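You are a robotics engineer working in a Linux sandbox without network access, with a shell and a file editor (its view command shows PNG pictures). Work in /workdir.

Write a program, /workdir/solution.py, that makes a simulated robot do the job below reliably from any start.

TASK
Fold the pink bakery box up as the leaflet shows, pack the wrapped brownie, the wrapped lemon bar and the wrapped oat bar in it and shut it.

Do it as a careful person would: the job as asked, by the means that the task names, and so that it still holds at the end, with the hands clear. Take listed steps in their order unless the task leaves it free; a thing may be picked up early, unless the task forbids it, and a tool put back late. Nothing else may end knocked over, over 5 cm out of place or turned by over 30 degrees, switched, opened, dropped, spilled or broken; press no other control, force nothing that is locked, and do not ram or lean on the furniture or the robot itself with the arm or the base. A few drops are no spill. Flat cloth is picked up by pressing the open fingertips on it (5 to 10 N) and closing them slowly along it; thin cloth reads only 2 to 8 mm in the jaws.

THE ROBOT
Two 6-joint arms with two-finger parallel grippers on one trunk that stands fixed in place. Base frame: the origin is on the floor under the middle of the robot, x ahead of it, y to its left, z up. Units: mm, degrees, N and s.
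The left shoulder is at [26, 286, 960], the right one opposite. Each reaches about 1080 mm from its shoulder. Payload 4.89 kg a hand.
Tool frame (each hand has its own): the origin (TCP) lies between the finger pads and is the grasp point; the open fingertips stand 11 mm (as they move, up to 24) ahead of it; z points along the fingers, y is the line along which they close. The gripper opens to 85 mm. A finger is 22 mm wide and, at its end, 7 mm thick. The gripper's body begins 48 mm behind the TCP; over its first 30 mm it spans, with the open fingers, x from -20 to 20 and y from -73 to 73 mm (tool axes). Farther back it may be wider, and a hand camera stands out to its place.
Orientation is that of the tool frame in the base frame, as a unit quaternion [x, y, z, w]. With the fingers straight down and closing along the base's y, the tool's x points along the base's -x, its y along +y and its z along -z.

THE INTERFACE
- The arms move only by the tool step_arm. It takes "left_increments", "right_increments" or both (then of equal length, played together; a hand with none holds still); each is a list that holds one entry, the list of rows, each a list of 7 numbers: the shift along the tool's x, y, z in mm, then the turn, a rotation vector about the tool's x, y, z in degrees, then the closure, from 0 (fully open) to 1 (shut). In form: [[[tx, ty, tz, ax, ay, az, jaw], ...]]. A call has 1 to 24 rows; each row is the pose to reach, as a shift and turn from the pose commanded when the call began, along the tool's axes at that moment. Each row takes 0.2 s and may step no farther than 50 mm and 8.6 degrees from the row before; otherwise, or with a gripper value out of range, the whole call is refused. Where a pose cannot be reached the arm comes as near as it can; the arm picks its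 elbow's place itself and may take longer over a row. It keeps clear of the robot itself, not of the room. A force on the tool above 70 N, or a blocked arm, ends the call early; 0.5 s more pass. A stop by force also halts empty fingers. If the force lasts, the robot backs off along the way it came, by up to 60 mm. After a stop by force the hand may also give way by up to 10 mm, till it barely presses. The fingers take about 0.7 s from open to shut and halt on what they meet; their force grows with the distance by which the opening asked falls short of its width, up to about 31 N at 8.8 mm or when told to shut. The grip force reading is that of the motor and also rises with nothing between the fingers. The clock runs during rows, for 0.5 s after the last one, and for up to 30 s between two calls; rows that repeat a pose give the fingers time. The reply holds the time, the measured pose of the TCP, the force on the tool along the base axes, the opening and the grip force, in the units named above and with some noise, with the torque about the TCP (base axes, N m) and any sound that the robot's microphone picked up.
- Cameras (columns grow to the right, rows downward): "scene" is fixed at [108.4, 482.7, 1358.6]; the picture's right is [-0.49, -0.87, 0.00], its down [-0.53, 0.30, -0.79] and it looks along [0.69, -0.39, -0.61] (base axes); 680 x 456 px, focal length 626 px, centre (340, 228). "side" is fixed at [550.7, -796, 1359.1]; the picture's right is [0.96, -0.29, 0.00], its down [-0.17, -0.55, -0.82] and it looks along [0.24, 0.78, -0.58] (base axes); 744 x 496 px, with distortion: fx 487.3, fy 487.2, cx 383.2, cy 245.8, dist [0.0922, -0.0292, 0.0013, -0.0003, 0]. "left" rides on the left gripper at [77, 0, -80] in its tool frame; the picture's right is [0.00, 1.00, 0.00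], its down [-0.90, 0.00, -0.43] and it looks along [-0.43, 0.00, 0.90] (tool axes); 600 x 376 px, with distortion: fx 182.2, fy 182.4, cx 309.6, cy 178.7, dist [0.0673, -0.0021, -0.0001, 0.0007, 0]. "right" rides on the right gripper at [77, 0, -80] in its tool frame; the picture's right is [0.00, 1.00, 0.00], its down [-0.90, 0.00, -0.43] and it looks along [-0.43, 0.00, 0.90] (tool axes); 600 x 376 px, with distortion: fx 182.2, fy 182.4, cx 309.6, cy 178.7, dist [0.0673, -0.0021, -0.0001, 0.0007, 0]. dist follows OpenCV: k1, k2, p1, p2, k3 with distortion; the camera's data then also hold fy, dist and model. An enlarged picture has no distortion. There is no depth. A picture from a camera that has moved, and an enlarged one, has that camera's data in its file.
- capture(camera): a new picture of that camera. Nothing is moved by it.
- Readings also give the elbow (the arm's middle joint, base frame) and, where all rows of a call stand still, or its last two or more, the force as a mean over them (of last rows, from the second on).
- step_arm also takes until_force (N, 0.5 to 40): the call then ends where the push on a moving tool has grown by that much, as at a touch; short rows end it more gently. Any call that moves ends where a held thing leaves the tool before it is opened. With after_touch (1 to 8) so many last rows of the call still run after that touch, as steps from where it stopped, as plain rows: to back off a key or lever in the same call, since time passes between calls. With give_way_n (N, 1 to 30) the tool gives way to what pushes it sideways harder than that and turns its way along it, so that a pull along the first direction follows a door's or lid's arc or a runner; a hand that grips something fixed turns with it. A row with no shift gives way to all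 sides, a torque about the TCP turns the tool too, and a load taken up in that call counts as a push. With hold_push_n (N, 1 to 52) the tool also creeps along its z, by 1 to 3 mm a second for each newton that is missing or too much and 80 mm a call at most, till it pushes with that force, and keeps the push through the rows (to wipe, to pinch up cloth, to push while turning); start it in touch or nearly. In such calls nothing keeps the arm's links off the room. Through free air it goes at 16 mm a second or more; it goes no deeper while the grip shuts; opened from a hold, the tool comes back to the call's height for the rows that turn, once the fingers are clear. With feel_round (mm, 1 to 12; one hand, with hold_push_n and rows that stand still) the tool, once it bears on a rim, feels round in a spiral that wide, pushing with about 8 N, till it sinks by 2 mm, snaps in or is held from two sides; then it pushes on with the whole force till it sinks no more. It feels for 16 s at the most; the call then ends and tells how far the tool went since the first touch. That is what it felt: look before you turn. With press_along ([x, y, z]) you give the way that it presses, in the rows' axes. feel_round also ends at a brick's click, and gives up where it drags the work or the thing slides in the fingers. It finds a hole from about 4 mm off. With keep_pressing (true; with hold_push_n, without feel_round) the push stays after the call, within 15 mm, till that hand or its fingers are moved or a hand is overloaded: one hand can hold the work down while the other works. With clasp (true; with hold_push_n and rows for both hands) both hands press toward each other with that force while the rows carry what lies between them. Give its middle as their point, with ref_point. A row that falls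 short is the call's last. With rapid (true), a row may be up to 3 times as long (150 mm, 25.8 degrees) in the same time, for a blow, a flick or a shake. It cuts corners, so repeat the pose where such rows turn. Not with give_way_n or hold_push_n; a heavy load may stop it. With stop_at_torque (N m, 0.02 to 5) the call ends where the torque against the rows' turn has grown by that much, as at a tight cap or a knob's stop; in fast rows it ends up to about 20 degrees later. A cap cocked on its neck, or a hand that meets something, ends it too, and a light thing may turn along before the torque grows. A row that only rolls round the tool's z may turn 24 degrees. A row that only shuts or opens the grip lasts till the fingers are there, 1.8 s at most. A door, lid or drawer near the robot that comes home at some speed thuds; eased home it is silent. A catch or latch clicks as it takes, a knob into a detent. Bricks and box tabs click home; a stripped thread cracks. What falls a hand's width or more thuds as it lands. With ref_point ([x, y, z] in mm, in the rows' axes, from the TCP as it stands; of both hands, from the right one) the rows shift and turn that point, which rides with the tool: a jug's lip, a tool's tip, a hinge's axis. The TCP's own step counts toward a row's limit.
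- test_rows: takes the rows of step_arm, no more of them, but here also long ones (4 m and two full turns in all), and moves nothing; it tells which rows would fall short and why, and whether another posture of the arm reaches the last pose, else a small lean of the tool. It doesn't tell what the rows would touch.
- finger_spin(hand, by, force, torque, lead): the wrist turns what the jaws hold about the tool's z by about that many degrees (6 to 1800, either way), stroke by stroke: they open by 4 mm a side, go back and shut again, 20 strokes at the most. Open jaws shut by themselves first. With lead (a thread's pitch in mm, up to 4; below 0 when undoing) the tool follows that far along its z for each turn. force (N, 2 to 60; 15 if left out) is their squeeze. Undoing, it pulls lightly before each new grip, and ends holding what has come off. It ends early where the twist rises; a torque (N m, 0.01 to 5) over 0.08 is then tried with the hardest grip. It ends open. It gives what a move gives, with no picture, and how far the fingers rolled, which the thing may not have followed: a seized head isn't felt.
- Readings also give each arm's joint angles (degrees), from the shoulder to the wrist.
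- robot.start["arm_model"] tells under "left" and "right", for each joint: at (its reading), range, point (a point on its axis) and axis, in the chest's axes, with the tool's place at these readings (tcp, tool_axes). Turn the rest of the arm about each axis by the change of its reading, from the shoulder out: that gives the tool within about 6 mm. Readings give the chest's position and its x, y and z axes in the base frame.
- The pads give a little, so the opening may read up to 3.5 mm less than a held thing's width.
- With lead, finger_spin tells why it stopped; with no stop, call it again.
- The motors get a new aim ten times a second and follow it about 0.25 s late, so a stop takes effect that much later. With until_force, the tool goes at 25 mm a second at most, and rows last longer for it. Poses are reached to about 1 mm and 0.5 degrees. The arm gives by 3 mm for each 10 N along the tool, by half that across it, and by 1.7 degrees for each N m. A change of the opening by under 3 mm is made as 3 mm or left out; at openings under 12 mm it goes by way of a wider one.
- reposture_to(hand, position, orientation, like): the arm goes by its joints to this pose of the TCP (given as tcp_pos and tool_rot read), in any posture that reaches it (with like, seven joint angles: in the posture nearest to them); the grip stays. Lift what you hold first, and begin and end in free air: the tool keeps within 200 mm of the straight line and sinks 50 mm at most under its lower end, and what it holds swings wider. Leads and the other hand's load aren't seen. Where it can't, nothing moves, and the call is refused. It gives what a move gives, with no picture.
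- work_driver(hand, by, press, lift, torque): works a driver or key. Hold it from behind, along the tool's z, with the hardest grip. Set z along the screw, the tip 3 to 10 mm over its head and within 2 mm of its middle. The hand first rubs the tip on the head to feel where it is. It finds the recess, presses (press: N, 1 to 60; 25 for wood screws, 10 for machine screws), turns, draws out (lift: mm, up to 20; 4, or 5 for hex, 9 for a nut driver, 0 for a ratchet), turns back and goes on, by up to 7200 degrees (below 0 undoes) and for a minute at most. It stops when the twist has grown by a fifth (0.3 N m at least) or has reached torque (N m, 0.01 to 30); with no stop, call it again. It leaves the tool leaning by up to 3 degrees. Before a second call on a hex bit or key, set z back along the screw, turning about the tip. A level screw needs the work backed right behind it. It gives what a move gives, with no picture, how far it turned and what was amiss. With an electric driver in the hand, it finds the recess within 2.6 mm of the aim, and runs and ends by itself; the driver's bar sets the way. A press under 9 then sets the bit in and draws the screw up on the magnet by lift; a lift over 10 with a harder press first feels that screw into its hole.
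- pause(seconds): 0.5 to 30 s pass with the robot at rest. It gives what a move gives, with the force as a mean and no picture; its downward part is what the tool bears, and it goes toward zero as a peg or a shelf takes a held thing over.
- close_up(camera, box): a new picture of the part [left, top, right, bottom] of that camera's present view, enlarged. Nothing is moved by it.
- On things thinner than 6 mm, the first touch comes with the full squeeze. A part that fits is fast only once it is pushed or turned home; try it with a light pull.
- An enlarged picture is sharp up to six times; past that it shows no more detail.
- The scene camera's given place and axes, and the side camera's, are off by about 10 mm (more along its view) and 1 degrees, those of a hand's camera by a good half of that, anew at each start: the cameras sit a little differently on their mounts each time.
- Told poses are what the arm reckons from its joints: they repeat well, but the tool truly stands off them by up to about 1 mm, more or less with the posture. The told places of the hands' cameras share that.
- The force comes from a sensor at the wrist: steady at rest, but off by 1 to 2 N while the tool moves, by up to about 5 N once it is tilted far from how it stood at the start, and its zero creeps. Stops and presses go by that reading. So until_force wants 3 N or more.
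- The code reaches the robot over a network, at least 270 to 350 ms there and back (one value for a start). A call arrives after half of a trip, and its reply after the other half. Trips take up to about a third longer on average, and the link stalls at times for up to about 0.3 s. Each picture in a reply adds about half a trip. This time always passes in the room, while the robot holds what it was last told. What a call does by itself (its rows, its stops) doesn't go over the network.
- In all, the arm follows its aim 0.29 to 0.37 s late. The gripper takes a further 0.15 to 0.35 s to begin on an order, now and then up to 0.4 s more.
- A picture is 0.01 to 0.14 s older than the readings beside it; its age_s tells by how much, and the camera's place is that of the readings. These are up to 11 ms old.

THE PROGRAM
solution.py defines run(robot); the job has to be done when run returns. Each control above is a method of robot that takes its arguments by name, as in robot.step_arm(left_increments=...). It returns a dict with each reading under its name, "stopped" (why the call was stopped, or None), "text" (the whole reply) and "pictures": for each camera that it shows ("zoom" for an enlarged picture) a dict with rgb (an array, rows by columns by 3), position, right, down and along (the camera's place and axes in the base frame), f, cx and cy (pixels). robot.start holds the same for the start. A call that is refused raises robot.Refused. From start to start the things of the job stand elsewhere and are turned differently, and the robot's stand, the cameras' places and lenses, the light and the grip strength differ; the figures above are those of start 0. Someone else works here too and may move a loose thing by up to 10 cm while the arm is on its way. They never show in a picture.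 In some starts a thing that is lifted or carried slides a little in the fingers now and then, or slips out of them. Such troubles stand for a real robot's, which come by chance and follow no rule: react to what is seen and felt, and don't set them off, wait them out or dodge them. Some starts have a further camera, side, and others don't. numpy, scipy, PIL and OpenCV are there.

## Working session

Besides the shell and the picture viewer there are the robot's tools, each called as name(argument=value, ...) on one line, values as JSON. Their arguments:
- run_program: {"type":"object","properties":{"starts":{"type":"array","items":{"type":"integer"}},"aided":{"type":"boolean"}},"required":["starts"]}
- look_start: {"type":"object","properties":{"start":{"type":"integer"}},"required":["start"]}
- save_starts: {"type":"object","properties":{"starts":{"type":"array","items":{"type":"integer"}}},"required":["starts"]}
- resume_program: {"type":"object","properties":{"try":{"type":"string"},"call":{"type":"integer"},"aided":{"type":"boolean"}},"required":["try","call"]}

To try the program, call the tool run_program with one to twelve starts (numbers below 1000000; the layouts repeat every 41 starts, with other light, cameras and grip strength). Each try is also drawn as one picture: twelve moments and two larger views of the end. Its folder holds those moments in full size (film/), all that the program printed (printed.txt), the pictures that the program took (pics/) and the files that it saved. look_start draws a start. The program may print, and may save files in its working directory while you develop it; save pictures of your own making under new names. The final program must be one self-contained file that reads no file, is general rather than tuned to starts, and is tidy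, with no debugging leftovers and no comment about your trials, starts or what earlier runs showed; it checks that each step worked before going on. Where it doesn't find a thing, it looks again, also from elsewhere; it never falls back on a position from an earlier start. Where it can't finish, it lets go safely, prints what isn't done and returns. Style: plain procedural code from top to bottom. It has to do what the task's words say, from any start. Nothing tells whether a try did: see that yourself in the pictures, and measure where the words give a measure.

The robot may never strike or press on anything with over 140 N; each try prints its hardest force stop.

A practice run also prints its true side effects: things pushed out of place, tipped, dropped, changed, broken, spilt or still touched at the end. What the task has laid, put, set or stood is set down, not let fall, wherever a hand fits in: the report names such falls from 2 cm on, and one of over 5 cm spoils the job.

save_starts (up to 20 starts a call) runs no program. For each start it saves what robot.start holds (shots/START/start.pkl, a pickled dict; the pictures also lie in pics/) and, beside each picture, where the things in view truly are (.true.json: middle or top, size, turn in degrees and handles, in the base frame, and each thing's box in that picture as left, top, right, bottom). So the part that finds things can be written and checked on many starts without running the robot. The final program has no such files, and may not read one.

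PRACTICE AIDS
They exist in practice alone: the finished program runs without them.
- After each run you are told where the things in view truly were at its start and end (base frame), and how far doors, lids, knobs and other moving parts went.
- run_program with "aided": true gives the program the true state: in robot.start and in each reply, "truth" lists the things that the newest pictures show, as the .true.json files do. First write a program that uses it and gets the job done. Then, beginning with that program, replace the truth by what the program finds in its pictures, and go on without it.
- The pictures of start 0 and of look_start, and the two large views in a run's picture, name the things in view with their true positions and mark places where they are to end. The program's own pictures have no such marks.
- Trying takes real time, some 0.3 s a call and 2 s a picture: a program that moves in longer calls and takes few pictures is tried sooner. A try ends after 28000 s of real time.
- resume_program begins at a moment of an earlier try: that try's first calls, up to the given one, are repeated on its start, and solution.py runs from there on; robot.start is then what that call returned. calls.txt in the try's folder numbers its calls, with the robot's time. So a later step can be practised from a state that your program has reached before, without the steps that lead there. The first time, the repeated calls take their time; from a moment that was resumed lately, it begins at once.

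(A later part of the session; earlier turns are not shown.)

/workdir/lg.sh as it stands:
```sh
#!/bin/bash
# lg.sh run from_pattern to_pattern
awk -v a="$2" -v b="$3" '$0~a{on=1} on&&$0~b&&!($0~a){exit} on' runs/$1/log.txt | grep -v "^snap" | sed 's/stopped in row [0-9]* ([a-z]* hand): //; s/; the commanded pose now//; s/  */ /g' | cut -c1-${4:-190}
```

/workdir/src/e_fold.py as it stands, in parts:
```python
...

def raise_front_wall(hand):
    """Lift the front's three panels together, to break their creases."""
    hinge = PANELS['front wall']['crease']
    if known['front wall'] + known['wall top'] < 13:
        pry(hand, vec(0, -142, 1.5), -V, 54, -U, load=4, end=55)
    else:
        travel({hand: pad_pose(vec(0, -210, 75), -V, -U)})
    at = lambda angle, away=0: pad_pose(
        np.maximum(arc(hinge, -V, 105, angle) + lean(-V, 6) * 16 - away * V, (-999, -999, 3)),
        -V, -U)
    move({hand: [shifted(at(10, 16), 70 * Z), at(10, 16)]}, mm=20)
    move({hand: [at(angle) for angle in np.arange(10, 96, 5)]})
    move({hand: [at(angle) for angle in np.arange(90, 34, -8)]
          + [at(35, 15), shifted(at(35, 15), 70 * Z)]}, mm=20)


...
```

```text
truly, at the start (base frame, mm): pink bakery box middle [758.0, -124.0, 741.0], turned 4.0 degrees; wrapped brownie middle [796.0, -482.0, 749.0], turned -5.0 degrees; pink bakery box inside top [758.0, -122.0, 743.0], turned 4.0 degrees; wrapped lemon bar middle [932.0, -378.0, 749.0], turned 97.0 degrees; wrapped oat bar middle [790.0, 288.0, 749.0], turned 134.0 degrees; pink bakery box left lid wing middle [633.0, 92.0, 741.0], turned to 0.0 degrees (shut 90.0, open 0.0); pink bakery box lid middle [741.0, 97.0, 741.0], turned to 0.0 degrees (shut 90.0, open 0.0); pink bakery box left back ear middle [632.0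, -21.0, 741.0], turned to 0.0 degrees (shut 90.0, open 0.0); pink bakery box lid flap middle [733.0, 200.0, 741.0], turned to 0.0 degrees (shut 90.0, open 0.0); pink bakery box back wall middle [749.0, -11.0, 741.0], turned to -0.0 degrees (shut 90.0, open 0.0); pink bakery box left front ear middle [649.0, -245.0, 741.0], turned to -0.0 degrees (shut 90.0, open 0.0); pink bakery box right lid wing middle [848.0, 108.0, 741.0], turned to 0.0 degrees (shut 90.0, open 0.0); pink bakery box inner wall middle [772.0, -296.0, 741.0], turned to -0.0 degrees (shut 90.0, open 0.0); pink bakery box left side middle [640.0, -133.0, 741.0], turned to 0.0 degrees (shut 90.0, open 0.0); pink bakery box wall top middle [769.0, -267.0, 741.0], turned to -0.0 degrees (shut 90.0, open 0.0); pink bakery box right back ear middle [867.0, -3.0, 741.0], turned to 0.0 degrees (shut 90.0, open 0.0)
truly, at the end (base frame, mm): pink bakery box middle [706.0, -107.0, 741.0], turned -1.0 degrees; wrapped brownie middle [764.0, -107.0, 752.0], turned 88.0 degrees; pink bakery box inside top [706.0, -106.0, 743.0], turned -1.0 degrees; wrapped lemon bar middle [651.0, -106.0, 752.0], turned -90.0 degrees; wrapped oat bar middle [707.0, -106.0, 752.0], turned 89.0 degrees; pink bakery box lid middle [706.0, -100.0, 791.0], turned to 94.5 degrees (shut 90.0, open 0.0); pink bakery box back wall middle [707.0, -20.0, 768.0], turned to 87.8 degrees (shut 90.0, open 0.0); pink bakery box right back ear middle [769.0, -25.0, 768.0], turned to 89.5 degrees (shut 90.0, open 0.0); pink bakery box right lid wing middle [791.0, -104.0, 771.0], turned to 96.1 degrees (shut 90.0, open 0.0); pink bakery box wall top middle [705.0, -191.0, 794.0], turned to 93.0 degrees (shut 90.0, open 0.0); pink bakery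 box right side middle [798.0, -109.0, 768.0], turned to 89.7 degrees (shut 90.0, open 0.0); pink bakery box left back ear middle [645.0, -23.0, 768.0], turned to 89.5 degrees (shut 90.0, open 0.0); pink bakery box left lid wing middle [620.0, -102.0, 771.0], turned to 93.7 degrees (shut 90.0, open 0.0); pink bakery box left side middle [614.0, -106.0, 768.0], turned to 89.7 degrees (shut 90.0, open 0.0); pink bakery box lid flap middle [705.0, -182.0, 766.0], turned to 85.3 degrees (shut 90.0, open 0.0); pink bakery box inner wall middle [705.0, -187.0, 768.0], turned to 86.2 degrees (shut 90.0, open 0.0)
truly, parts that move: pink bakery box left lid wing turns from 90 (shut) to 0 (open) degrees: 0 at the start, 0 to 158.1 on the way, 93.7 at the end; pink bakery box lid turns from 90 (shut) to 0 (open) degrees: 0 at the start, -1 to 94.5 on the way, 94.5 at the end; pink bakery box left back ear turns from 90 (shut) to 0 (open) degrees: 0 at the start, -26.8 to 146.2 on the way, 89.5 at the end; pink bakery box lid flap turns from 90 (shut) to 0 (open) degrees: 0 at the start, 0 to 100.8 on the way, 85.3 at the end; pink bakery box back wall turns from 90 (shut) to 0 (open) degrees: -0 at the start, -0.9 to 90.5 on the way, 87.8 at the end; pink bakery box left front ear turns from 90 (shut) to 0 (open) degrees: -0 at the start, -26.8 to 145.5 on the way, 89.6 at the end; pink bakery box right lid wing turns from 90 (shut) to 0 (open) degrees: 0 at the start, 0 to 162.4 on the way, 96.1 at the end; pink bakery box inner wall turns from 90 (shut) to 0 (open) degrees: -0 at the start, -0 to 117.6 on the way, 86.2 at the end
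a bar was not picked up.
a bar was not picked up.
The box is folded, packed and shut.

start 1: the program ran to its end; ended at 985 s after 352 calls; force stops 0; side effects: none; picture: runs/038_start1/film.png
truly, at the start (base frame, mm): pink bakery box middle [752.0, -117.0, 741.0], turned 29.0 degrees; wrapped brownie middle [734.0, -433.0, 749.0], turned -66.0 degrees; pink bakery box inside top [752.0, -115.0, 743.0], turned 29.0 degrees; wrapped lemon bar middle [887.0, -386.0, 749.0], turned -19.0 degrees; wrapped oat bar middle [680.0, 301.0, 749.0], turned -21.0 degrees; pink bakery box right lid wing middle [736.0, 132.0, 741.0], turned to 0.0 degrees (shut 90.0, open 0.0); pink bakery box lid flap middle [593.0, 166.0, 741.0], turned to 0.0 degrees (shut 90.0, open 0.0); pink bakery box lid middle [644.0, 76.0, 741.0], turned to -0.0 degrees (shut 90.0, open 0.0); pink bakery box right back ear middle [800.0, 39.0, 741.0], turned to 0.0 degrees (shut 90.0, open 0.0); pink bakery box left front ear middle [705.0, -273.0, 741.0], turned to -0.0 degrees (shut 90.0, open 0.0); pink bakery box back wall middle [697.0, -18.0, 741.0], turned to -0.0 degrees (shut 90.0, open 0.0); pink bakery box left lid wing middle [548.0, 26.0, 741.0], turned to 0.0 degrees (shut 90.0, open 0.0); pink bakery box left side middle [649.0, -175.0, 741.0], turned to 0.0 degrees (shut 90.0, open 0.0); pink bakery box left back ear middle [594.0, -77.0, 741.0], turned to 0.0 degrees (shut 90.0, open 0.0); pink bakery box inner wall middle [837.0, -267.0, 741.0], turned to -0.0 degrees (shut 90.0, open 0.0); pink bakery box right side middle [855.0, -59.0, 741.0], turned to 0.0 degrees (shut 90.0, open 0.0)
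truly, at the end (base frame, mm): pink bakery box middle [713.0, -114.0, 741.0], turned 1.0 degrees; wrapped brownie middle [657.0, -114.0, 752.0], turned 91.0 degrees; pink bakery box inside top [713.0, -112.0, 743.0], turned 1.0 degrees; wrapped lemon bar middle [768.0, -111.0, 752.0], turned 91.0 degrees; wrapped oat bar middle [713.0, -116.0, 752.0], turned -89.0 degrees; pink bakery box lid middle [713.0, -107.0, 791.0], turned to 94.5 degrees (shut 90.0, open 0.0); pink bakery box back wall middle [711.0, -26.0, 768.0], turned to 87.8 degrees (shut 90.0, open 0.0); pink bakery box right back ear middle [774.0, -29.0, 768.0], turned to 89.5 degrees (shut 90.0, open 0.0); pink bakery box right lid wing middle [797.0, -108.0, 771.0], turned to 96.6 degrees (shut 90.0, open 0.0); pink bakery box wall top middle [714.0, -197.0, 794.0], turned to 92.1 degrees (shut 90.0, open 0.0); pink bakery box right side middle [804.0, -112.0, 768.0], turned to 89.6 degrees (shut 90.0, open 0.0); pink bakery box left back ear middle [649.0, -31.0, 768.0], turned to 89.5 degrees (shut 90.0, open 0.0); pink bakery box left lid wing middle [627.0, -111.0, 770.0], turned to 93.5 degrees (shut 90.0, open 0.0); pink bakery box left side middle [621.0, -115.0, 768.0], turned to 89.7 degrees (shut 90.0, open 0.0); pink bakery box lid flap middle [714.0, -189.0, 766.0], turned to 85.2 degrees (shut 90.0, open 0.0); pink bakery box inner wall middle [714.0, -193.0, 768.0], turned to 87.2 degrees (shut 90.0, open 0.0)
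truly, parts that move: pink bakery box right lid wing turns from 90 (shut) to 0 (open) degrees: 0 at the start, 0 to 162.4 on the way, 96.6 at the end; pink bakery box lid flap turns from 90 (shut) to 0 (open) degrees: 0 at the start, 0 to 102 on the way, 85.2 at the end; pink bakery box lid turns from 90 (shut) to 0 (open) degrees: -0 at the start, -1.2 to 94.5 on the way, 94.5 at the end; pink bakery box right back ear turns from 90 (shut) to 0 (open) degrees: 0 at the start, -27.4 to 142.9 on the way, 89.5 at the end; pink bakery box left front ear turns from 90 (shut) to 0 (open) degrees: -0 at the start, -23.9 to 145.8 on the way, 89.6 at the end; pink bakery box back wall turns from 90 (shut) to 0 (open) degrees: -0 at the start, -1.6 to 90.5 on the way, 87.8 at the end; pink bakery box left lid wing turns from 90 (shut) to 0 (open) degrees: 0 at the start, 0 to 157.2 on the way, 93.5 at the end; pink bakery box left side turns from 90 (shut) to 0 (open) degrees: 0 at the start, 0 to 144.8 on the way, 89.7 at the end
The box is folded, packed and shut.

start 2: the program ran to its end; ended at 1069 s after 391 calls; force stops 0; side effects: none; picture: runs/038_start2/film.png
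truly, at the start (base frame, mm): pink bakery box middle [754.0, -43.0, 741.0], turned 24.0 degrees; wrapped brownie middle [700.0, -426.0, 749.0], turned -53.0 degrees; pink bakery box inside top [754.0, -42.0, 743.0], turned 24.0 degrees; wrapped lemon bar middle [757.0, -323.0, 749.0], turned 170.0 degrees; wrapped oat bar middle [719.0, 385.0, 749.0], turned 54.0 degrees; pink bakery box left front ear middle [692.0, -194.0, 741.0], turned to -0.0 degrees (shut 90.0, open 0.0); pink bakery box left lid wing middle [565.0, 119.0, 741.0], turned to 0.0 degrees (shut 90.0, open 0.0); pink bakery box lid middle [665.0, 159.0, 741.0], turned to -0.0 degrees (shut 90.0, open 0.0); pink bakery box left back ear middle [601.0, 12.0, 741.0], turned to 0.0 degrees (shut 90.0, open 0.0); pink bakery box lid flap middle [623.0, 254.0, 741.0], turned to 0.0 degrees (shut 90.0, open 0.0); pink bakery box back wall middle [709.0, 60.0, 741.0], turned to -0.0 degrees (shut 90.0, open 0.0); pink bakery box left side middle [646.0, -91.0, 741.0], turned to 0.0 degrees (shut 90.0, open 0.0); pink bakery box inner wall middle [824.0, -201.0, 741.0], turned to -0.0 degrees (shut 90.0, open 0.0); pink bakery box wall top middle [812.0, -174.0, 741.0], turned to -0.0 degrees (shut 90.0, open 0.0); pink bakery box right lid wing middle [762.0, 206.0, 741.0], turned to 0.0 degrees (shut 90.0, open 0.0); pink bakery box front wall middle [800.0, -147.0, 741.0], turned to -0.0 degrees (shut 90.0, open 0.0)
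truly, at the end (base frame, mm): pink bakery box middle [710.0, -103.0, 741.0], turned -1.0 degrees; wrapped brownie middle [767.0, -102.0, 752.0], turned 88.0 degrees; pink bakery box inside top [710.0, -102.0, 743.0], turned -1.0 degrees; wrapped lemon bar middle [654.0, -98.0, 752.0], turned -90.0 degrees; wrapped oat bar middle [711.0, -104.0, 752.0], turned -91.0 degrees; pink bakery box lid middle [710.0, -96.0, 791.0], turned to 94.5 degrees (shut 90.0, open 0.0); pink bakery box wall top middle [709.0, -187.0, 794.0], turned to 92.9 degrees (shut 90.0, open 0.0); pink bakery box right lid wing middle [795.0, -100.0, 771.0], turned to 95.2 degrees (shut 90.0, open 0.0); pink bakery box right side middle [801.0, -104.0, 768.0], turned to 89.7 degrees (shut 90.0, open 0.0); pink bakery box inner wall middle [709.0, -183.0, 768.0], turned to 86.5 degrees (shut 90.0, open 0.0); pink bakery box lid flap middle [709.0, -179.0, 766.0], turned to 85.0 degrees (shut 90.0, open 0.0); pink bakery box back wall middle [710.0, -16.0, 768.0], turned to 87.8 degrees (shut 90.0, open 0.0); pink bakery box front wall middle [709.0, -190.0, 768.0], turned to 89.5 degrees (shut 90.0, open 0.0); pink bakery box right back ear middle [773.0, -20.0, 768.0], turned to 89.5 degrees (shut 90.0, open 0.0); pink bakery box right front ear middle [771.0, -187.0, 768.0], turned to 89.6 degrees (shut 90.0, open 0.0); pink bakery box left lid wing middle [624.0, -98.0, 771.0], turned to 93.9 degrees (shut 90.0, open 0.0)
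truly, parts that move: pink bakery box left front ear turns from 90 (shut) to 0 (open) degrees: -0 at the start, -27.5 to 146.2 on the way, 89.6 at the end; pink bakery box left lid wing turns from 90 (shut) to 0 (open) degrees: 0 at the start, 0 to 158.6 on the way, 93.9 at the end; pink bakery box lid turns from 90 (shut) to 0 (open) degrees: -0 at the start, -0.8 to 94.5 on the way, 94.5 at the end; pink bakery box left back ear turns from 90 (shut) to 0 (open) degrees: 0 at the start, -27.5 to 145.9 on the way, 89.5 at the end; pink bakery box lid flap turns from 90 (shut) to 0 (open) degrees: 0 at the start, 0 to 100.4 on the way, 85 at the end; pink bakery box back wall turns from 90 (shut) to 0 (open) degrees: -0 at the start, -1.3 to 90.5 on the way, 87.8 at the end; pink bakery box left side turns from 90 (shut) to 0 (open) degrees: 0 at the start, 0 to 146.1 on the way, 89.7 at the end; pink bakery box inner wall turns from 90 (shut) to 0 (open) degrees: -0 at the start, -0 to 118.8 on the way, 86.5 at the end
a bar slipped out of the fingers.
The box is folded, packed and shut.

start 5: the program ran to its end; ended at 980 s after 350 calls; force stops 0; side effects: none; picture: runs/038_start5/film.png
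truly, at the start (base frame, mm): pink bakery box middle [776.0, -44.0, 741.0], turned 17.0 degrees; wrapped brownie middle [830.0, -517.0, 749.0], turned 20.0 degrees; pink bakery box inside top [775.0, -42.0, 743.0], turned 17.0 degrees; wrapped lemon bar middle [631.0, -361.0, 749.0], turned -68.0 degrees; wrapped oat bar middle [714.0, 414.0, 749.0], turned 140.0 degrees; pink bakery box lid flap middle [680.0, 267.0, 741.0], turned to 0.0 degrees (shut 90.0, open 0.0); pink bakery box lid middle [710.0, 168.0, 741.0], turned to 0.0 degrees (shut 90.0, open 0.0); pink bakery box right lid wing middle [812.0, 203.0, 741.0], turned to 0.0 degrees (shut 90.0, open 0.0); pink bakery box left lid wing middle [607.0, 139.0, 741.0], turned to 0.0 degrees (shut 90.0, open 0.0); pink bakery box back wall middle [742.0, 65.0, 741.0], turned to -0.0 degrees (shut 90.0, open 0.0); pink bakery box right back ear middle [855.0, 99.0, 741.0], turned to 0.0 degrees (shut 90.0, open 0.0); pink bakery box left back ear middle [630.0, 29.0, 741.0], turned to 0.0 degrees (shut 90.0, open 0.0); pink bakery box left front ear middle [696.0, -186.0, 741.0], turned to -0.0 degrees (shut 90.0, open 0.0); pink bakery box right side middle [888.0, -9.0, 741.0], turned to 0.0 degrees (shut 90.0, open 0.0); pink bakery box left side middle [663.0, -78.0, 741.0], turned to 0.0 degrees (shut 90.0, open 0.0)
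truly, at the end (base frame, mm): pink bakery box middle [716.0, -102.0, 741.0], turned -2.0 degrees; wrapped brownie middle [774.0, -104.0, 752.0], turned 87.0 degrees; pink bakery box inside top [716.0, -100.0, 743.0], turned -2.0 degrees; wrapped lemon bar middle [662.0, -96.0, 752.0], turned 88.0 degrees; wrapped oat bar middle [718.0, -101.0, 752.0], turned 88.0 degrees; pink bakery box lid middle [716.0, -95.0, 791.0], turned to 94.3 degrees (shut 90.0, open 0.0); pink bakery box back wall middle [719.0, -14.0, 768.0], turned to 87.8 degrees (shut 90.0, open 0.0); pink bakery box right back ear middle [781.0, -20.0, 768.0], turned to 89.5 degrees (shut 90.0, open 0.0); pink bakery box right lid wing middle [802.0, -100.0, 771.0], turned to 94.8 degrees (shut 90.0, open 0.0); pink bakery box wall top middle [714.0, -185.0, 794.0], turned to 92.7 degrees (shut 90.0, open 0.0); pink bakery box right side middle [808.0, -104.0, 768.0], turned to 89.6 degrees (shut 90.0, open 0.0); pink bakery box left back ear middle [656.0, -16.0, 768.0], turned to 89.5 degrees (shut 90.0, open 0.0); pink bakery box left lid wing middle [631.0, -95.0, 771.0], turned to 94.8 degrees (shut 90.0, open 0.0); pink bakery box left side middle [625.0, -99.0, 768.0], turned to 89.7 degrees (shut 90.0, open 0.0); pink bakery box lid flap middle [714.0, -177.0, 766.0], turned to 85.4 degrees (shut 90.0, open 0.0); pink bakery box inner wall middle [714.0, -181.0, 768.0], turned to 86.5 degrees (shut 90.0, open 0.0)
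truly, parts that move: pink bakery box lid flap turns from 90 (shut) to 0 (open) degrees: 0 at the start, 0 to 100.6 on the way, 85.4 at the end; pink bakery box lid turns from 90 (shut) to 0 (open) degrees: 0 at the start, -0.9 to 94.3 on the way, 94.3 at the end; pink bakery box right lid wing turns from 90 (shut) to 0 (open) degrees: 0 at the start, 0 to 160.3 on the way, 94.8 at the end; pink bakery box left lid wing turns from 90 (shut) to 0 (open) degrees: 0 at the start, 0 to 160.3 on the way, 94.8 at the end; pink bakery box back wall turns from 90 (shut) to 0 (open) degrees: -0 at the start, -0.8 to 90.5 on the way, 87.8 at the end; pink bakery box right back ear turns from 90 (shut) to 0 (open) degrees: 0 at the start, -27.9 to 143.1 on the way, 89.5 at the end; pink bakery box left back ear turns from 90 (shut) to 0 (open) degrees: 0 at the start, -26.8 to 146.5 on the way, 89.5 at the end; pink bakery box left front ear turns from 90 (shut) to 0 (open) degrees: -0 at the start, -26.9 to 145.5 on the way, 89.6 at the end
The box is folded, packed and shut.

start 13: the program ran to its end; ended at 1019 s after 361 calls; force stops 0; side effects: none; picture: runs/038_start13/film.png
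truly, at the start (base frame, mm): pink bakery box middle [699.0, 151.0, 741.0], turned -165.0 degrees; wrapped brownie middle [757.0, -249.0, 749.0], turned 22.0 degrees; pink bakery box inside top [700.0, 150.0, 743.0], turned -165.0 degrees; wrapped lemon bar middle [814.0, -401.0, 749.0], turned -65.0 degrees; wrapped oat bar middle [605.0, 435.0, 749.0], turned -115.0 degrees; pink bakery box right lid wing middle [655.0, -94.0, 741.0], turned to 0.0 degrees (shut 90.0, open 0.0); pink bakery box right front ear middle [556.0, 229.0, 741.0], turned to -0.0 degrees (shut 90.0, open 0.0); pink bakery box lid flap middle [785.0, -162.0, 741.0], turned to 0.0 degrees (shut 90.0, open 0.0); pink bakery box inner wall middle [654.0, 318.0, 741.0], turned to -0.0 degrees (shut 90.0, open 0.0); pink bakery box wall top middle [662.0, 290.0, 741.0], turned to -0.0 degrees (shut 90.0, open 0.0); pink bakery box lid middle [757.0, -62.0, 741.0], turned to 0.0 degrees (shut 90.0, open 0.0); pink bakery box front wall middle [669.0, 261.0, 741.0], turned to -0.0 degrees (shut 90.0, open 0.0); pink bakery box right side middle [585.0, 120.0, 741.0], turned to 0.0 degrees (shut 90.0, open 0.0); pink bakery box right back ear middle [615.0, 12.0, 741.0], turned to 0.0 degrees (shut 90.0, open 0.0); pink bakery box back wall middle [729.0, 42.0, 741.0], turned to -0.0 degrees (shut 90.0, open 0.0); pink bakery box left lid wing middle [862.0, -37.0, 741.0], turned to 0.0 degrees (shut 90.0, open 0.0)
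truly, at the end (base frame, mm): pink bakery box middle [713.0, 108.0, 741.0], turned -179.0 degrees; wrapped brownie middle [770.0, 110.0, 752.0], turned 92.0 degrees; pink bakery box inside top [713.0, 107.0, 743.0], turned -179.0 degrees; wrapped lemon bar middle [714.0, 109.0, 752.0], turned 91.0 degrees; wrapped oat bar middle [658.0, 106.0, 752.0], turned 90.0 degrees; pink bakery box lid middle [713.0, 101.0, 791.0], turned to 94.3 degrees (shut 90.0, open 0.0); pink bakery box back wall middle [715.0, 21.0, 768.0], turned to 87.8 degrees (shut 90.0, open 0.0); pink bakery box left back ear middle [777.0, 26.0, 768.0], turned to 89.5 degrees (shut 90.0, open 0.0); pink bakery box left lid wing middle [798.0, 106.0, 771.0], turned to 94.2 degrees (shut 90.0, open 0.0); pink bakery box wall top middle [711.0, 192.0, 794.0], turned to 92.9 degrees (shut 90.0, open 0.0); pink bakery box left side middle [804.0, 111.0, 768.0], turned to 89.7 degrees (shut 90.0, open 0.0); pink bakery box right lid wing middle [627.0, 102.0, 771.0], turned to 92.3 degrees (shut 90.0, open 0.0); pink bakery box right side middle [621.0, 106.0, 768.0], turned to 89.7 degrees (shut 90.0, open 0.0); pink bakery box lid flap middle [711.0, 183.0, 766.0], turned to 85.4 degrees (shut 90.0, open 0.0); pink bakery box inner wall middle [711.0, 188.0, 768.0], turned to 86.3 degrees (shut 90.0, open 0.0); pink bakery box front wall middle [710.0, 195.0, 768.0], turned to 89.5 degrees (shut 90.0, open 0.0)
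truly, parts that move: pink bakery box right lid wing turns from 90 (shut) to 0 (open) degrees: 0 at the start, 0 to 156.2 on the way, 92.3 at the end; pink bakery box right front ear turns from 90 (shut) to 0 (open) degrees: -0 at the start, -21.5 to 145.6 on the way, 89.6 at the end; pink bakery box lid flap turns from 90 (shut) to 0 (open) degrees: 0 at the start, 0 to 101 on the way, 85.4 at the end; pink bakery box inner wall turns from 90 (shut) to 0 (open) degrees: -0 at the start, -0.7 to 121.3 on the way, 86.3 at the end; pink bakery box wall top turns from 90 (shut) to 0 (open) degrees: -0 at the start, -0 to 94.8 on the way, 92.9 at the end; pink bakery box lid turns from 90 (shut) to 0 (open) degrees: 0 at the start, -0.9 to 94.3 on the way, 94.3 at the end; pink bakery box front wall turns from 90 (shut) to 0 (open) degrees: -0 at the start, -0.1 to 91 on the way, 89.5 at the end; pink bakery box right side turns from 90 (shut) to 0 (open) degrees: 0 at the start, 0 to 143.9 on the way, 89.7 at the end
the card's edge was not felt.
The box is folded, packed and shut.

start 16: the program ran to its end; ended at 933 s after 322 calls; force stops 0; side effects: none; picture: runs/038_start16/film.png
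truly, at the start (base frame, mm): pink bakery box middle [782.0, -12.0, 741.0], turned -29.0 degrees; wrapped brownie middle [706.0, -427.0, 749.0], turned -84.0 degrees; pink bakery box inside top [783.0, -10.0, 743.0], turned -29.0 degrees; wrapped lemon bar middle [842.0, -437.0, 749.0], turned -72.0 degrees; wrapped oat bar middle [673.0, 353.0, 749.0], turned 29.0 degrees; pink bakery box left back ear middle [735.0, 144.0, 741.0], turned to 0.0 degrees (shut 90.0, open 0.0); pink bakery box left lid wing middle [799.0, 237.0, 741.0], turned to 0.0 degrees (shut 90.0, open 0.0); pink bakery box left side middle [679.0, 46.0, 741.0], turned to 0.0 degrees (shut 90.0, open 0.0); pink bakery box lid middle [891.0, 181.0, 741.0], turned to 0.0 degrees (shut 90.0, open 0.0); pink bakery box back wall middle [838.0, 87.0, 741.0], turned to -0.0 degrees (shut 90.0, open 0.0); pink bakery box inner wall middle [698.0, -162.0, 741.0], turned to -0.0 degrees (shut 90.0, open 0.0); pink bakery box lid flap middle [942.0, 271.0, 741.0], turned to 0.0 degrees (shut 90.0, open 0.0); pink bakery box wall top middle [712.0, -136.0, 741.0], turned to -0.0 degrees (shut 90.0, open 0.0); pink bakery box front wall middle [727.0, -110.0, 741.0], turned to -0.0 degrees (shut 90.0, open 0.0); pink bakery box left front ear middle [624.0, -52.0, 741.0], turned to -0.0 degrees (shut 90.0, open 0.0); pink bakery box right lid wing middle [986.0, 131.0, 741.0], turned to 0.0 degrees (shut 90.0, open 0.0)
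truly, at the end (base frame, mm): pink bakery box middle [706.0, -96.0, 741.0], turned -3.0 degrees; wrapped brownie middle [650.0, -92.0, 752.0], turned 88.0 degrees; pink bakery box inside top [706.0, -94.0, 743.0], turned -3.0 degrees; wrapped lemon bar middle [763.0, -99.0, 752.0], turned 86.0 degrees; wrapped oat bar middle [705.0, -98.0, 752.0], turned -93.0 degrees; pink bakery box lid middle [706.0, -89.0, 791.0], turned to 94.5 degrees (shut 90.0, open 0.0); pink bakery box back wall middle [711.0, -9.0, 768.0], turned to 87.8 degrees (shut 90.0, open 0.0); pink bakery box right back ear middle [773.0, -16.0, 768.0], turned to 89.5 degrees (shut 90.0, open 0.0); pink bakery box right lid wing middle [791.0, -96.0, 771.0], turned to 95.8 degrees (shut 90.0, open 0.0); pink bakery box wall top middle [701.0, -180.0, 794.0], turned to 92.4 degrees (shut 90.0, open 0.0); pink bakery box right side middle [797.0, -101.0, 768.0], turned to 89.7 degrees (shut 90.0, open 0.0); pink bakery box left back ear middle [648.0, -9.0, 768.0], turned to 89.5 degrees (shut 90.0, open 0.0); pink bakery box left lid wing middle [620.0, -87.0, 770.0], turned to 93.2 degrees (shut 90.0, open 0.0); pink bakery box left side middle [614.0, -91.0, 768.0], turned to 89.7 degrees (shut 90.0, open 0.0); pink bakery box lid flap middle [702.0, -171.0, 766.0], turned to 85.2 degrees (shut 90.0, open 0.0); pink bakery box inner wall middle [701.0, -176.0, 768.0], turned to 86.9 degrees (shut 90.0, open 0.0)
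truly, parts that move: pink bakery box left back ear turns from 90 (shut) to 0 (open) degrees: 0 at the start, -25.4 to 146.3 on the way, 89.5 at the end; pink bakery box left lid wing turns from 90 (shut) to 0 (open) degrees: 0 at the start, 0 to 156.9 on the way, 93.2 at the end; pink bakery box left side turns from 90 (shut) to 0 (open) degrees: 0 at the start, 0 to 145.3 on the way, 89.7 at the end; pink bakery box lid turns from 90 (shut) to 0 (open) degrees: 0 at the start, -1 to 94.5 on the way, 94.5 at the end; pink bakery box back wall turns from 90 (shut) to 0 (open) degrees: -0 at the start, -1.2 to 90.5 on the way, 87.8 at the end; pink bakery box inner wall turns from 90 (shut) to 0 (open) degrees: -0 at the start, -0 to 121.8 on the way, 86.9 at the end; pink bakery box lid flap turns from 90 (shut) to 0 (open) degrees: 0 at the start, 0 to 101.3 on the way, 85.2 at the end; pink bakery box wall top turns from 90 (shut) to 0 (open) degrees: -0 at the start, -0.2 to 95.1 on the way, 92.4 at the end
The box is folded, packed and shut.

start 20: the program ran to its end; ended at 941 s after 330 calls; force stops 0; side effects: none; picture: runs/038_start20/film.png
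truly, at the start (base frame, mm): pink bakery box middle [751.0, 19.0, 741.0], turned 166.0 degrees; wrapped brownie middle [625.0, -408.0, 749.0], turned -177.0 degrees; pink bakery box inside top [751.0, 18.0, 743.0], turned 166.0 degrees; wrapped lemon bar middle [744.0, -475.0, 749.0], turned 79.0 degrees; wrapped oat bar middle [667.0, 417.0, 749.0], turned 146.0 degrees; pink bakery box lid flap middle [673.0, -296.0, 741.0], turned to 0.0 degrees (shut 90.0, open 0.0); pink bakery box right lid wing middle [592.0, -173.0, 741.0], turned to 0.0 degrees (shut 90.0, open 0.0); pink bakery box lid middle [698.0, -195.0, 741.0], turned to 0.0 degrees (shut 90.0, open 0.0); pink bakery box right front ear middle [664.0, 157.0, 741.0], turned to -0.0 degrees (shut 90.0, open 0.0); pink bakery box right side middle [637.0, 48.0, 741.0], turned to 0.0 degrees (shut 90.0, open 0.0); pink bakery box left lid wing middle [801.0, -225.0, 741.0], turned to 0.0 degrees (shut 90.0, open 0.0); pink bakery box right back ear middle [610.0, -61.0, 741.0], turned to 0.0 degrees (shut 90.0, open 0.0); pink bakery box back wall middle [724.0, -91.0, 741.0], turned to -0.0 degrees (shut 90.0, open 0.0); pink bakery box front wall middle [779.0, 129.0, 741.0], turned to -0.0 degrees (shut 90.0, open 0.0); pink bakery box wall top middle [786.0, 158.0, 741.0], turned to -0.0 degrees (shut 90.0, open 0.0); pink bakery box inner wall middle [793.0, 187.0, 741.0], turned to -0.0 degrees (shut 90.0, open 0.0)
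truly, at the end (base frame, mm): pink bakery box middle [712.0, 94.0, 741.0], turned -178.0 degrees; wrapped brownie middle [769.0, 96.0, 752.0], turned -87.0 degrees; pink bakery box inside top [712.0, 92.0, 743.0], turned -178.0 degrees; wrapped lemon bar middle [713.0, 95.0, 752.0], turned 92.0 degrees; wrapped oat bar middle [656.0, 94.0, 752.0], turned 91.0 degrees; pink bakery box lid middle [712.0, 87.0, 791.0], turned to 94.5 degrees (shut 90.0, open 0.0); pink bakery box back wall middle [715.0, 6.0, 768.0], turned to 87.8 degrees (shut 90.0, open 0.0); pink bakery box left back ear middle [777.0, 13.0, 768.0], turned to 89.5 degrees (shut 90.0, open 0.0); pink bakery box left lid wing middle [797.0, 92.0, 771.0], turned to 94.7 degrees (shut 90.0, open 0.0); pink bakery box wall top middle [709.0, 177.0, 794.0], turned to 92.5 degrees (shut 90.0, open 0.0); pink bakery box left side middle [803.0, 97.0, 768.0], turned to 89.7 degrees (shut 90.0, open 0.0); pink bakery box right back ear middle [652.0, 8.0, 768.0], turned to 89.5 degrees (shut 90.0, open 0.0); pink bakery box right lid wing middle [627.0, 87.0, 771.0], turned to 94.9 degrees (shut 90.0, open 0.0); pink bakery box right side middle [620.0, 91.0, 768.0], turned to 89.7 degrees (shut 90.0, open 0.0); pink bakery box lid flap middle [709.0, 169.0, 766.0], turned to 85.3 degrees (shut 90.0, open 0.0); pink bakery box inner wall middle [709.0, 174.0, 768.0], turned to 86.7 degrees (shut 90.0, open 0.0)
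truly, parts that move: pink bakery box lid flap turns from 90 (shut) to 0 (open) degrees: 0 at the start, 0 to 102 on the way, 85.3 at the end; pink bakery box right lid wing turns from 90 (shut) to 0 (open) degrees: 0 at the start, 0 to 159.9 on the way, 94.9 at the end; pink bakery box lid turns from 90 (shut) to 0 (open) degrees: 0 at the start, -0.9 to 94.5 on the way, 94.5 at the end; pink bakery box right front ear turns from 90 (shut) to 0 (open) degrees: -0 at the start, -24.5 to 146.3 on the way, 89.6 at the end; pink bakery box right side turns from 90 (shut) to 0 (open) degrees: 0 at the start, 0 to 145 on the way, 89.7 at the end; pink bakery box left lid wing turns from 90 (shut) to 0 (open) degrees: 0 at the start, 0 to 159.7 on the way, 94.7 at the end; pink bakery box right back ear turns from 90 (shut) to 0 (open) degrees: 0 at the start, -24.4 to 145.8 on the way, 89.5 at the end; pink bakery box back wall turns from 90 (shut) to 0 (open) degrees: -0 at the start, -1.5 to 90.5 on the way, 87.8 at the end
the holding hand did not come down on the card.
The box is folded, packed and shut.
```

```bash
cd /workdir; ./lg.sh 038_start12 "=== fold_front" "=== stand_back" 180 | grep -v "pause\|pin\]\|pry\]"; for s in 9 35 14 1 2 5 13 16 20; do echo "-- $s"; ./lg.sh 038_start$s "=== fold_front" "=== stand_back" 150 | grep "roll_front\|click\|g=[89]\.\|g=1[0-4]\.[0-9]/[12][0-9]\|front wall'" | cut -d' ' -f1,3,4,5- | sed 's/_front_wall//'; done
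```

```text
=== fold_front at call 124 t=372
[136 409s raise_front_wall] R[-0.7,-181.6,4.6] F=[-0.8,-0.2,0.7] g=45.2/0.1 
[137 414s raise_front_wall] R[-0.7,-55.2,94.4] F=[0.5,-1.8,2.5] g=45.6/0.6 LFE=87 FW=74 RFE=87 WT=37 IW=11
[138 418s raise_front_wall] R[-0.7,-164.6,116.4] F=[-0.8,-0.3,-0.7] g=45.2/0.0 LFE=85 FW=35 RFE=85 WT=18 IW=1
[141 432s roll_front_wall] R[0.0,-78.6,23.6] e=[0,5,7] F=[-2.7,8.3,15.9] g=20.1/18.9 LFE=90 LS=90 RS=90 FW=89 RFE=90 WT=97 IW=63
[142 434s lock_front_wall] R[0.0,-78.8,23.6] e=[0,4,5] F=[-1.5,8.4,11.8] g=20.1/13.0 
[143 438s lock_front_wall] R[-27.4,-82.8,25.7] e=[7,0,7] F=[22.3,-0.4,13.3] g=22.8/22.1 WT=96 IW=64
[147 446s lock_front_wall] R[-32.9,-82.4,25.9] e=[2,0,8] F=[0.5,0.1,2.3] g=20.4/19.6 WT=92 IW=69
[148 449s lock_front_wall] L[48.1,-82.0,55.6] e=[0,0,8] F=[-0.5,0.9,1.6] g=0.0/11.9 touch WT=91 IW=71
[149 452s lock_front_wall] L[48.3,-82.5,54.6] F=[-10.4,6.8,41.3] g=0.0/12.3 
[150 455s lock_front_wall] R[-32.5,-82.6,25.8] e=[2,0,15] F=[0.9,-2.1,13.9] g=20.1/17.9 
[151 458s lock_front_wall] R[-32.3,-82.6,25.6] e=[2,0,12] F=[2.1,-1.2,7.2] g=20.1/7.9 
[153 462s lock_front_wall] R[-32.2,-82.3,25.9] e=[3,0,8] F=[0.6,-0.3,1.8] g=19.6/12.1 L[48.2,-82.4,70.2] F=[-0.2,0.5,-0.6] g=0.0/17.5 IW=72
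[154 464s lock_front_wall] R[-32.4,-82.3,26.4] e=[2,0,8] F=[0.3,-0.9,2.0] g=18.9/21.7 WT=87 IW=77
[155 467s lock_front_wall] L[48.2,-82.5,56.4] e=[0,-1,8] F=[-0.5,0.5,1.5] g=0.0/12.5 touch WT=85 IW=80
[156 470s lock_front_wall] L[48.8,-83.1,55.8] F=[-12.5,8.0,48.9] g=0.0/11.5 
[157 473s lock_front_wall] R[-32.0,-82.6,26.0] e=[3,0,15] F=[1.9,-5.0,13.6] g=18.0/20.2 
[158 475s lock_front_wall] R[-33.1,-81.9,23.3] e=[2,1,9] F=[1.1,-2.5,0.5] g=19.2/5.7 IW=79
[160 480s lock_front_wall] R[-32.3,-82.5,26.5] e=[3,0,8] F=[-0.0,-0.5,-0.1] g=18.4/10.7 L[48.9,-82.5,70.6] F=[-0.2,0.6,-0.9] g=0.0/17.6 WT=83 IW=82
[161 482s lock_front_wall] R[-32.4,-82.4,27.0] e=[2,0,9] F=[-0.4,-1.1,1.5] g=16.8/21.8 WT=79 IW=89
[162 485s lock_front_wall] L[49.1,-83.1,58.4] e=[1,-1,10] F=[0.0,1.2,0.8] g=0.0/18.2 touch WT=77 IW=93
[163 488s lock_front_wall] L[49.6,-83.4,57.1] F=[-11.7,7.4,47.5] g=0.0/12.0 
[164 491s lock_front_wall] R[-32.0,-82.8,23.7] e=[3,0,13] F=[2.1,-4.5,8.6] g=15.6/20.5 
[165 494s lock_front_wall] R[-32.4,-82.1,21.7] e=[3,0,8] F=[-0.0,-0.4,0.9] g=17.2/0.0 WT=78 IW=91
[167 499s lock_front_wall] R[-32.2,-82.7,25.6] e=[3,0,8] F=[-0.2,-0.1,-0.2] g=16.8/4.8 L[48.6,-82.0,69.9] F=[0.1,0.7,-0.7] g=0.0/17.9 
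[168 502s lock_front_wall] R[-32.3,-82.7,25.9] e=[3,0,8] F=[-0.2,-0.8,0.6] g=13.9/18.3 BW=1 WT=72 IW=101
[169 504s lock_front_wall] L[48.7,-82.6,59.6] e=[1,-1,12] F=[-0.1,0.2,0.0] g=0.0/18.2 touch WT=70 IW=104
[170 507s lock_front_wall] L[49.2,-83.3,57.7] F=[-9.6,7.2,47.6] g=0.0/12.0 BW=0
[171 510s lock_front_wall] R[-32.3,-82.8,21.5] e=[3,0,10] F=[2.7,-4.9,6.5] g=12.1/15.1 
[172 513s lock_front_wall] R[-32.7,-82.3,20.4] e=[2,0,6] F=[0.2,-0.5,0.9] g=16.8/0.0 
[174 518s lock_front_wall] R[-32.7,-82.8,24.5] e=[2,0,7] F=[0.1,-0.5,0.6] g=13.9/0.0 L[48.5,-82.9,71.1] F=[-0.2,0.5,-0.6] g=0.0/17.6 
[175 521s lock_front_wall] R[-62.3,-85.2,87.2] e=[2,-3,6] F=[-0.0,-0.3,0.1] g=28.1/0.0 
fit#[19] q=0.93 [690.1, -113.6, 89.4] err=[2.1, -0.6, 0.4] 
fit#[19] q=0.93 [690.0, -112.6, 89.4] err=[2.0, 0.4, 0.4] {'front wall': 88} 
-- 9
[173 roll] L[0.3,-82.3,21.0] e=[0,1,5] F=[-2.1,0.5,10.5] g=13.5/8.2 RS=87 RFE=90 FW=90 WT=64 LS=87 IW=109 LFE=90
[179 lock] L[-35.9,-82.6,17.4] F=[-0.5,0.6,0.0] g=9.2/24.5 WT=60 IW=120
[182 lock] L[-35.9,-83.0,15.2] e=[-1,0,4] F=[-0.4,-1.3,9.0] g=9.5/24.4 heard: click, click RS=89 WT=82 LS=89 IW=99
fit#[25] [702.6, 104.7, -89.5] err=[1.6, -2.3, -0.5] {'front wall': 86} 
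-- 35
[169 roll] R[1.3,-82.6,21.3] e=[1,1,5] F=[-0.3,0.4,10.0] g=11.2/9.0 LS=88 LFE=90 RS=88 FW=90 RFE=90 WT=70 IW=107
[175 lock] R[-33.8,-83.2,17.5] F=[0.6,-0.1,0.4] g=9.1/44.5 IW=117
[178 lock] R[-33.1,-83.5,17.2] e=[2,0,6] F=[2.8,-3.5,12.0] g=9.1/44.7 WT=69 IW=111
[179 lock] R[-34.1,-82.7,15.0] F=[0.4,0.7,-0.4] g=16.9/0.1 heard: click, click LS=90 RS=90 WT=95 IW=86
fit#[24] [704.6, -108.0, 89.0] err=[4.6, 1.0, 1.0] {'front wall': 87} 
-- 14
[142 roll] R[-0.1,-82.7,17.0] F=[0.3,3.4,1.3] g=10.9/1.7 LFE=90 IW=110 WT=68 LS=88 FW=90 RS=88 RFE=90
[148 lock] R[-35.4,-83.6,18.2] F=[0.4,1.3,-0.2] g=9.1/23.3 IW=118
[151 lock] R[-35.0,-84.1,16.0] e=[0,-1,5] F=[1.3,-0.1,8.0] g=9.6/24.4 heard: click, click IW=100 WT=81
fit#[19] [704.0, -107.5, 89.8] err=[2.0, -0.5, 0.8] {'front wall': 88} 
-- 1
[150 roll] R[0.0,-79.8,23.0] e=[0,4,7] F=[-3.1,8.2,14.1] g=16.4/28.0 LFE=90 LS=87 RS=87 FW=89 WT=53 RFE=90 IW=113
[156 lock] R[-35.0,-83.1,18.5] F=[1.1,0.3,0.3] g=9.2/37.1 BW=-1 WT=58
[159 lock] R[-34.5,-83.1,18.1] e=[0,0,7] F=[0.8,-1.5,12.7] g=9.2/36.9 WT=65 IW=115
[160 lock] R[-35.1,-82.9,14.5] F=[1.5,0.4,0.1] g=17.2/0.0 heard: click, click LS=90 RS=90 WT=95 IW=85
fit#[19] [707.3, -111.3, 91.4] err=[1.3, -0.3, 0.4] {'front wall': 89} 
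-- 2
[141 roll] R[0.7,-82.0,21.6] e=[1,1,5] F=[-0.4,0.3,10.9] g=12.8/7.2 LFE=90 LS=88 RS=88 FW=90 RFE=90 WT=65 IW=109
[147 lock] R[-35.1,-83.2,18.0] F=[1.0,-1.0,-1.0] g=9.2/23.7 WT=61 IW=119
[150 lock] R[-34.5,-83.8,16.6] e=[0,-1,6] F=[4.0,-3.6,8.4] g=9.2/24.2 WT=70 IW=110
[151 lock] R[-35.1,-83.9,13.3] F=[1.1,-0.7,-0.5] g=17.6/0.0 heard: click, click LS=90 RS=90 WT=95 IW=85
fit#[19] [707.5, -103.4, 89.9] err=[1.5, 0.6, 0.9] {'front wall': 89} 
-- 5
[150 roll] R[0.5,-82.7,22.1] e=[0,1,6] F=[-0.6,0.7,10.8] g=12.4/7.8 LFE=90 LS=88 RS=88 FW=90 WT=65 RFE=90 IW=109
[156 lock] R[-34.6,-83.3,18.0] F=[-0.1,1.7,1.7] g=9.2/20.0 WT=60 IW=120
[159 lock] R[-33.9,-83.7,16.4] e=[1,0,5] F=[2.4,-2.4,9.4] g=9.5/20.8 heard: click, click LS=89 RS=89 WT=83 IW=98
fit#[19] [713.3, -101.7, 88.9] err=[2.3, 0.3, 0.9] {'front wall': 90} 
-- 13
[166 roll] L[1.0,-76.9,24.8] e=[1,6,8] F=[-2.5,12.3,15.1] g=20.8/22.1 IW=110 WT=48 RFE=90 FW=89 LFE=90 RS=86 LS=86
[173 lock] L[-34.6,-84.0,18.3] F=[0.3,0.0,1.2] g=9.2/23.6 WT=59
[176 lock] L[-34.2,-84.2,16.1] e=[1,-1,5] F=[1.0,-2.2,10.1] g=9.6/24.6 heard: click, click IW=99 WT=82 RS=89 LS=89
fit#[21] [709.6, 109.2, -88.9] err=[-0.4, 0.2, 0.1] {'front wall': 88} 
-- 16
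[127 roll] R[0.4,-79.6,19.5] e=[0,4,3] F=[1.2,7.8,7.9] g=16.8/20.9 IW=112 WT=55 LS=87 LFE=90 RS=87 FW=89 RFE=90
[133 lock] R[-36.3,-83.0,17.5] F=[-0.8,1.7,-0.9] g=9.3/25.8 WT=59 LS=88 RS=88
[136 lock] R[-35.9,-83.6,16.5] e=[-1,0,5] F=[2.4,-1.4,7.9] g=9.3/26.0 IW=115 WT=65
[137 lock] R[-37.2,-83.3,13.0] F=[-0.4,1.3,-0.2] g=17.1/0.0 heard: click, click IW=85 WT=95 LS=90 RS=90
fit#[15] [702.0, -95.9, 87.1] err=[2.0, 0.1, 0.1] {'front wall': 88} 
-- 20
[125 roll] L[0.7,-80.9,20.7] e=[1,2,4] F=[-0.0,5.5,8.2] g=15.6/23.6 RFE=90 RS=87 LS=87 FW=90 LFE=90 WT=56 IW=112
[131 lock] L[-34.3,-83.4,17.5] F=[-1.0,0.4,-0.7] g=9.3/21.9 BW=-1 WT=59
[134 lock] L[-33.6,-83.4,15.5] e=[1,0,4] F=[0.4,-1.4,8.6] g=9.6/22.4 heard: click, click RS=89 LS=89 WT=81 IW=99
fit#[15] [708.8, 99.8, -88.6] err=[1.8, -0.2, -0.6] {'front wall': 88} 
```

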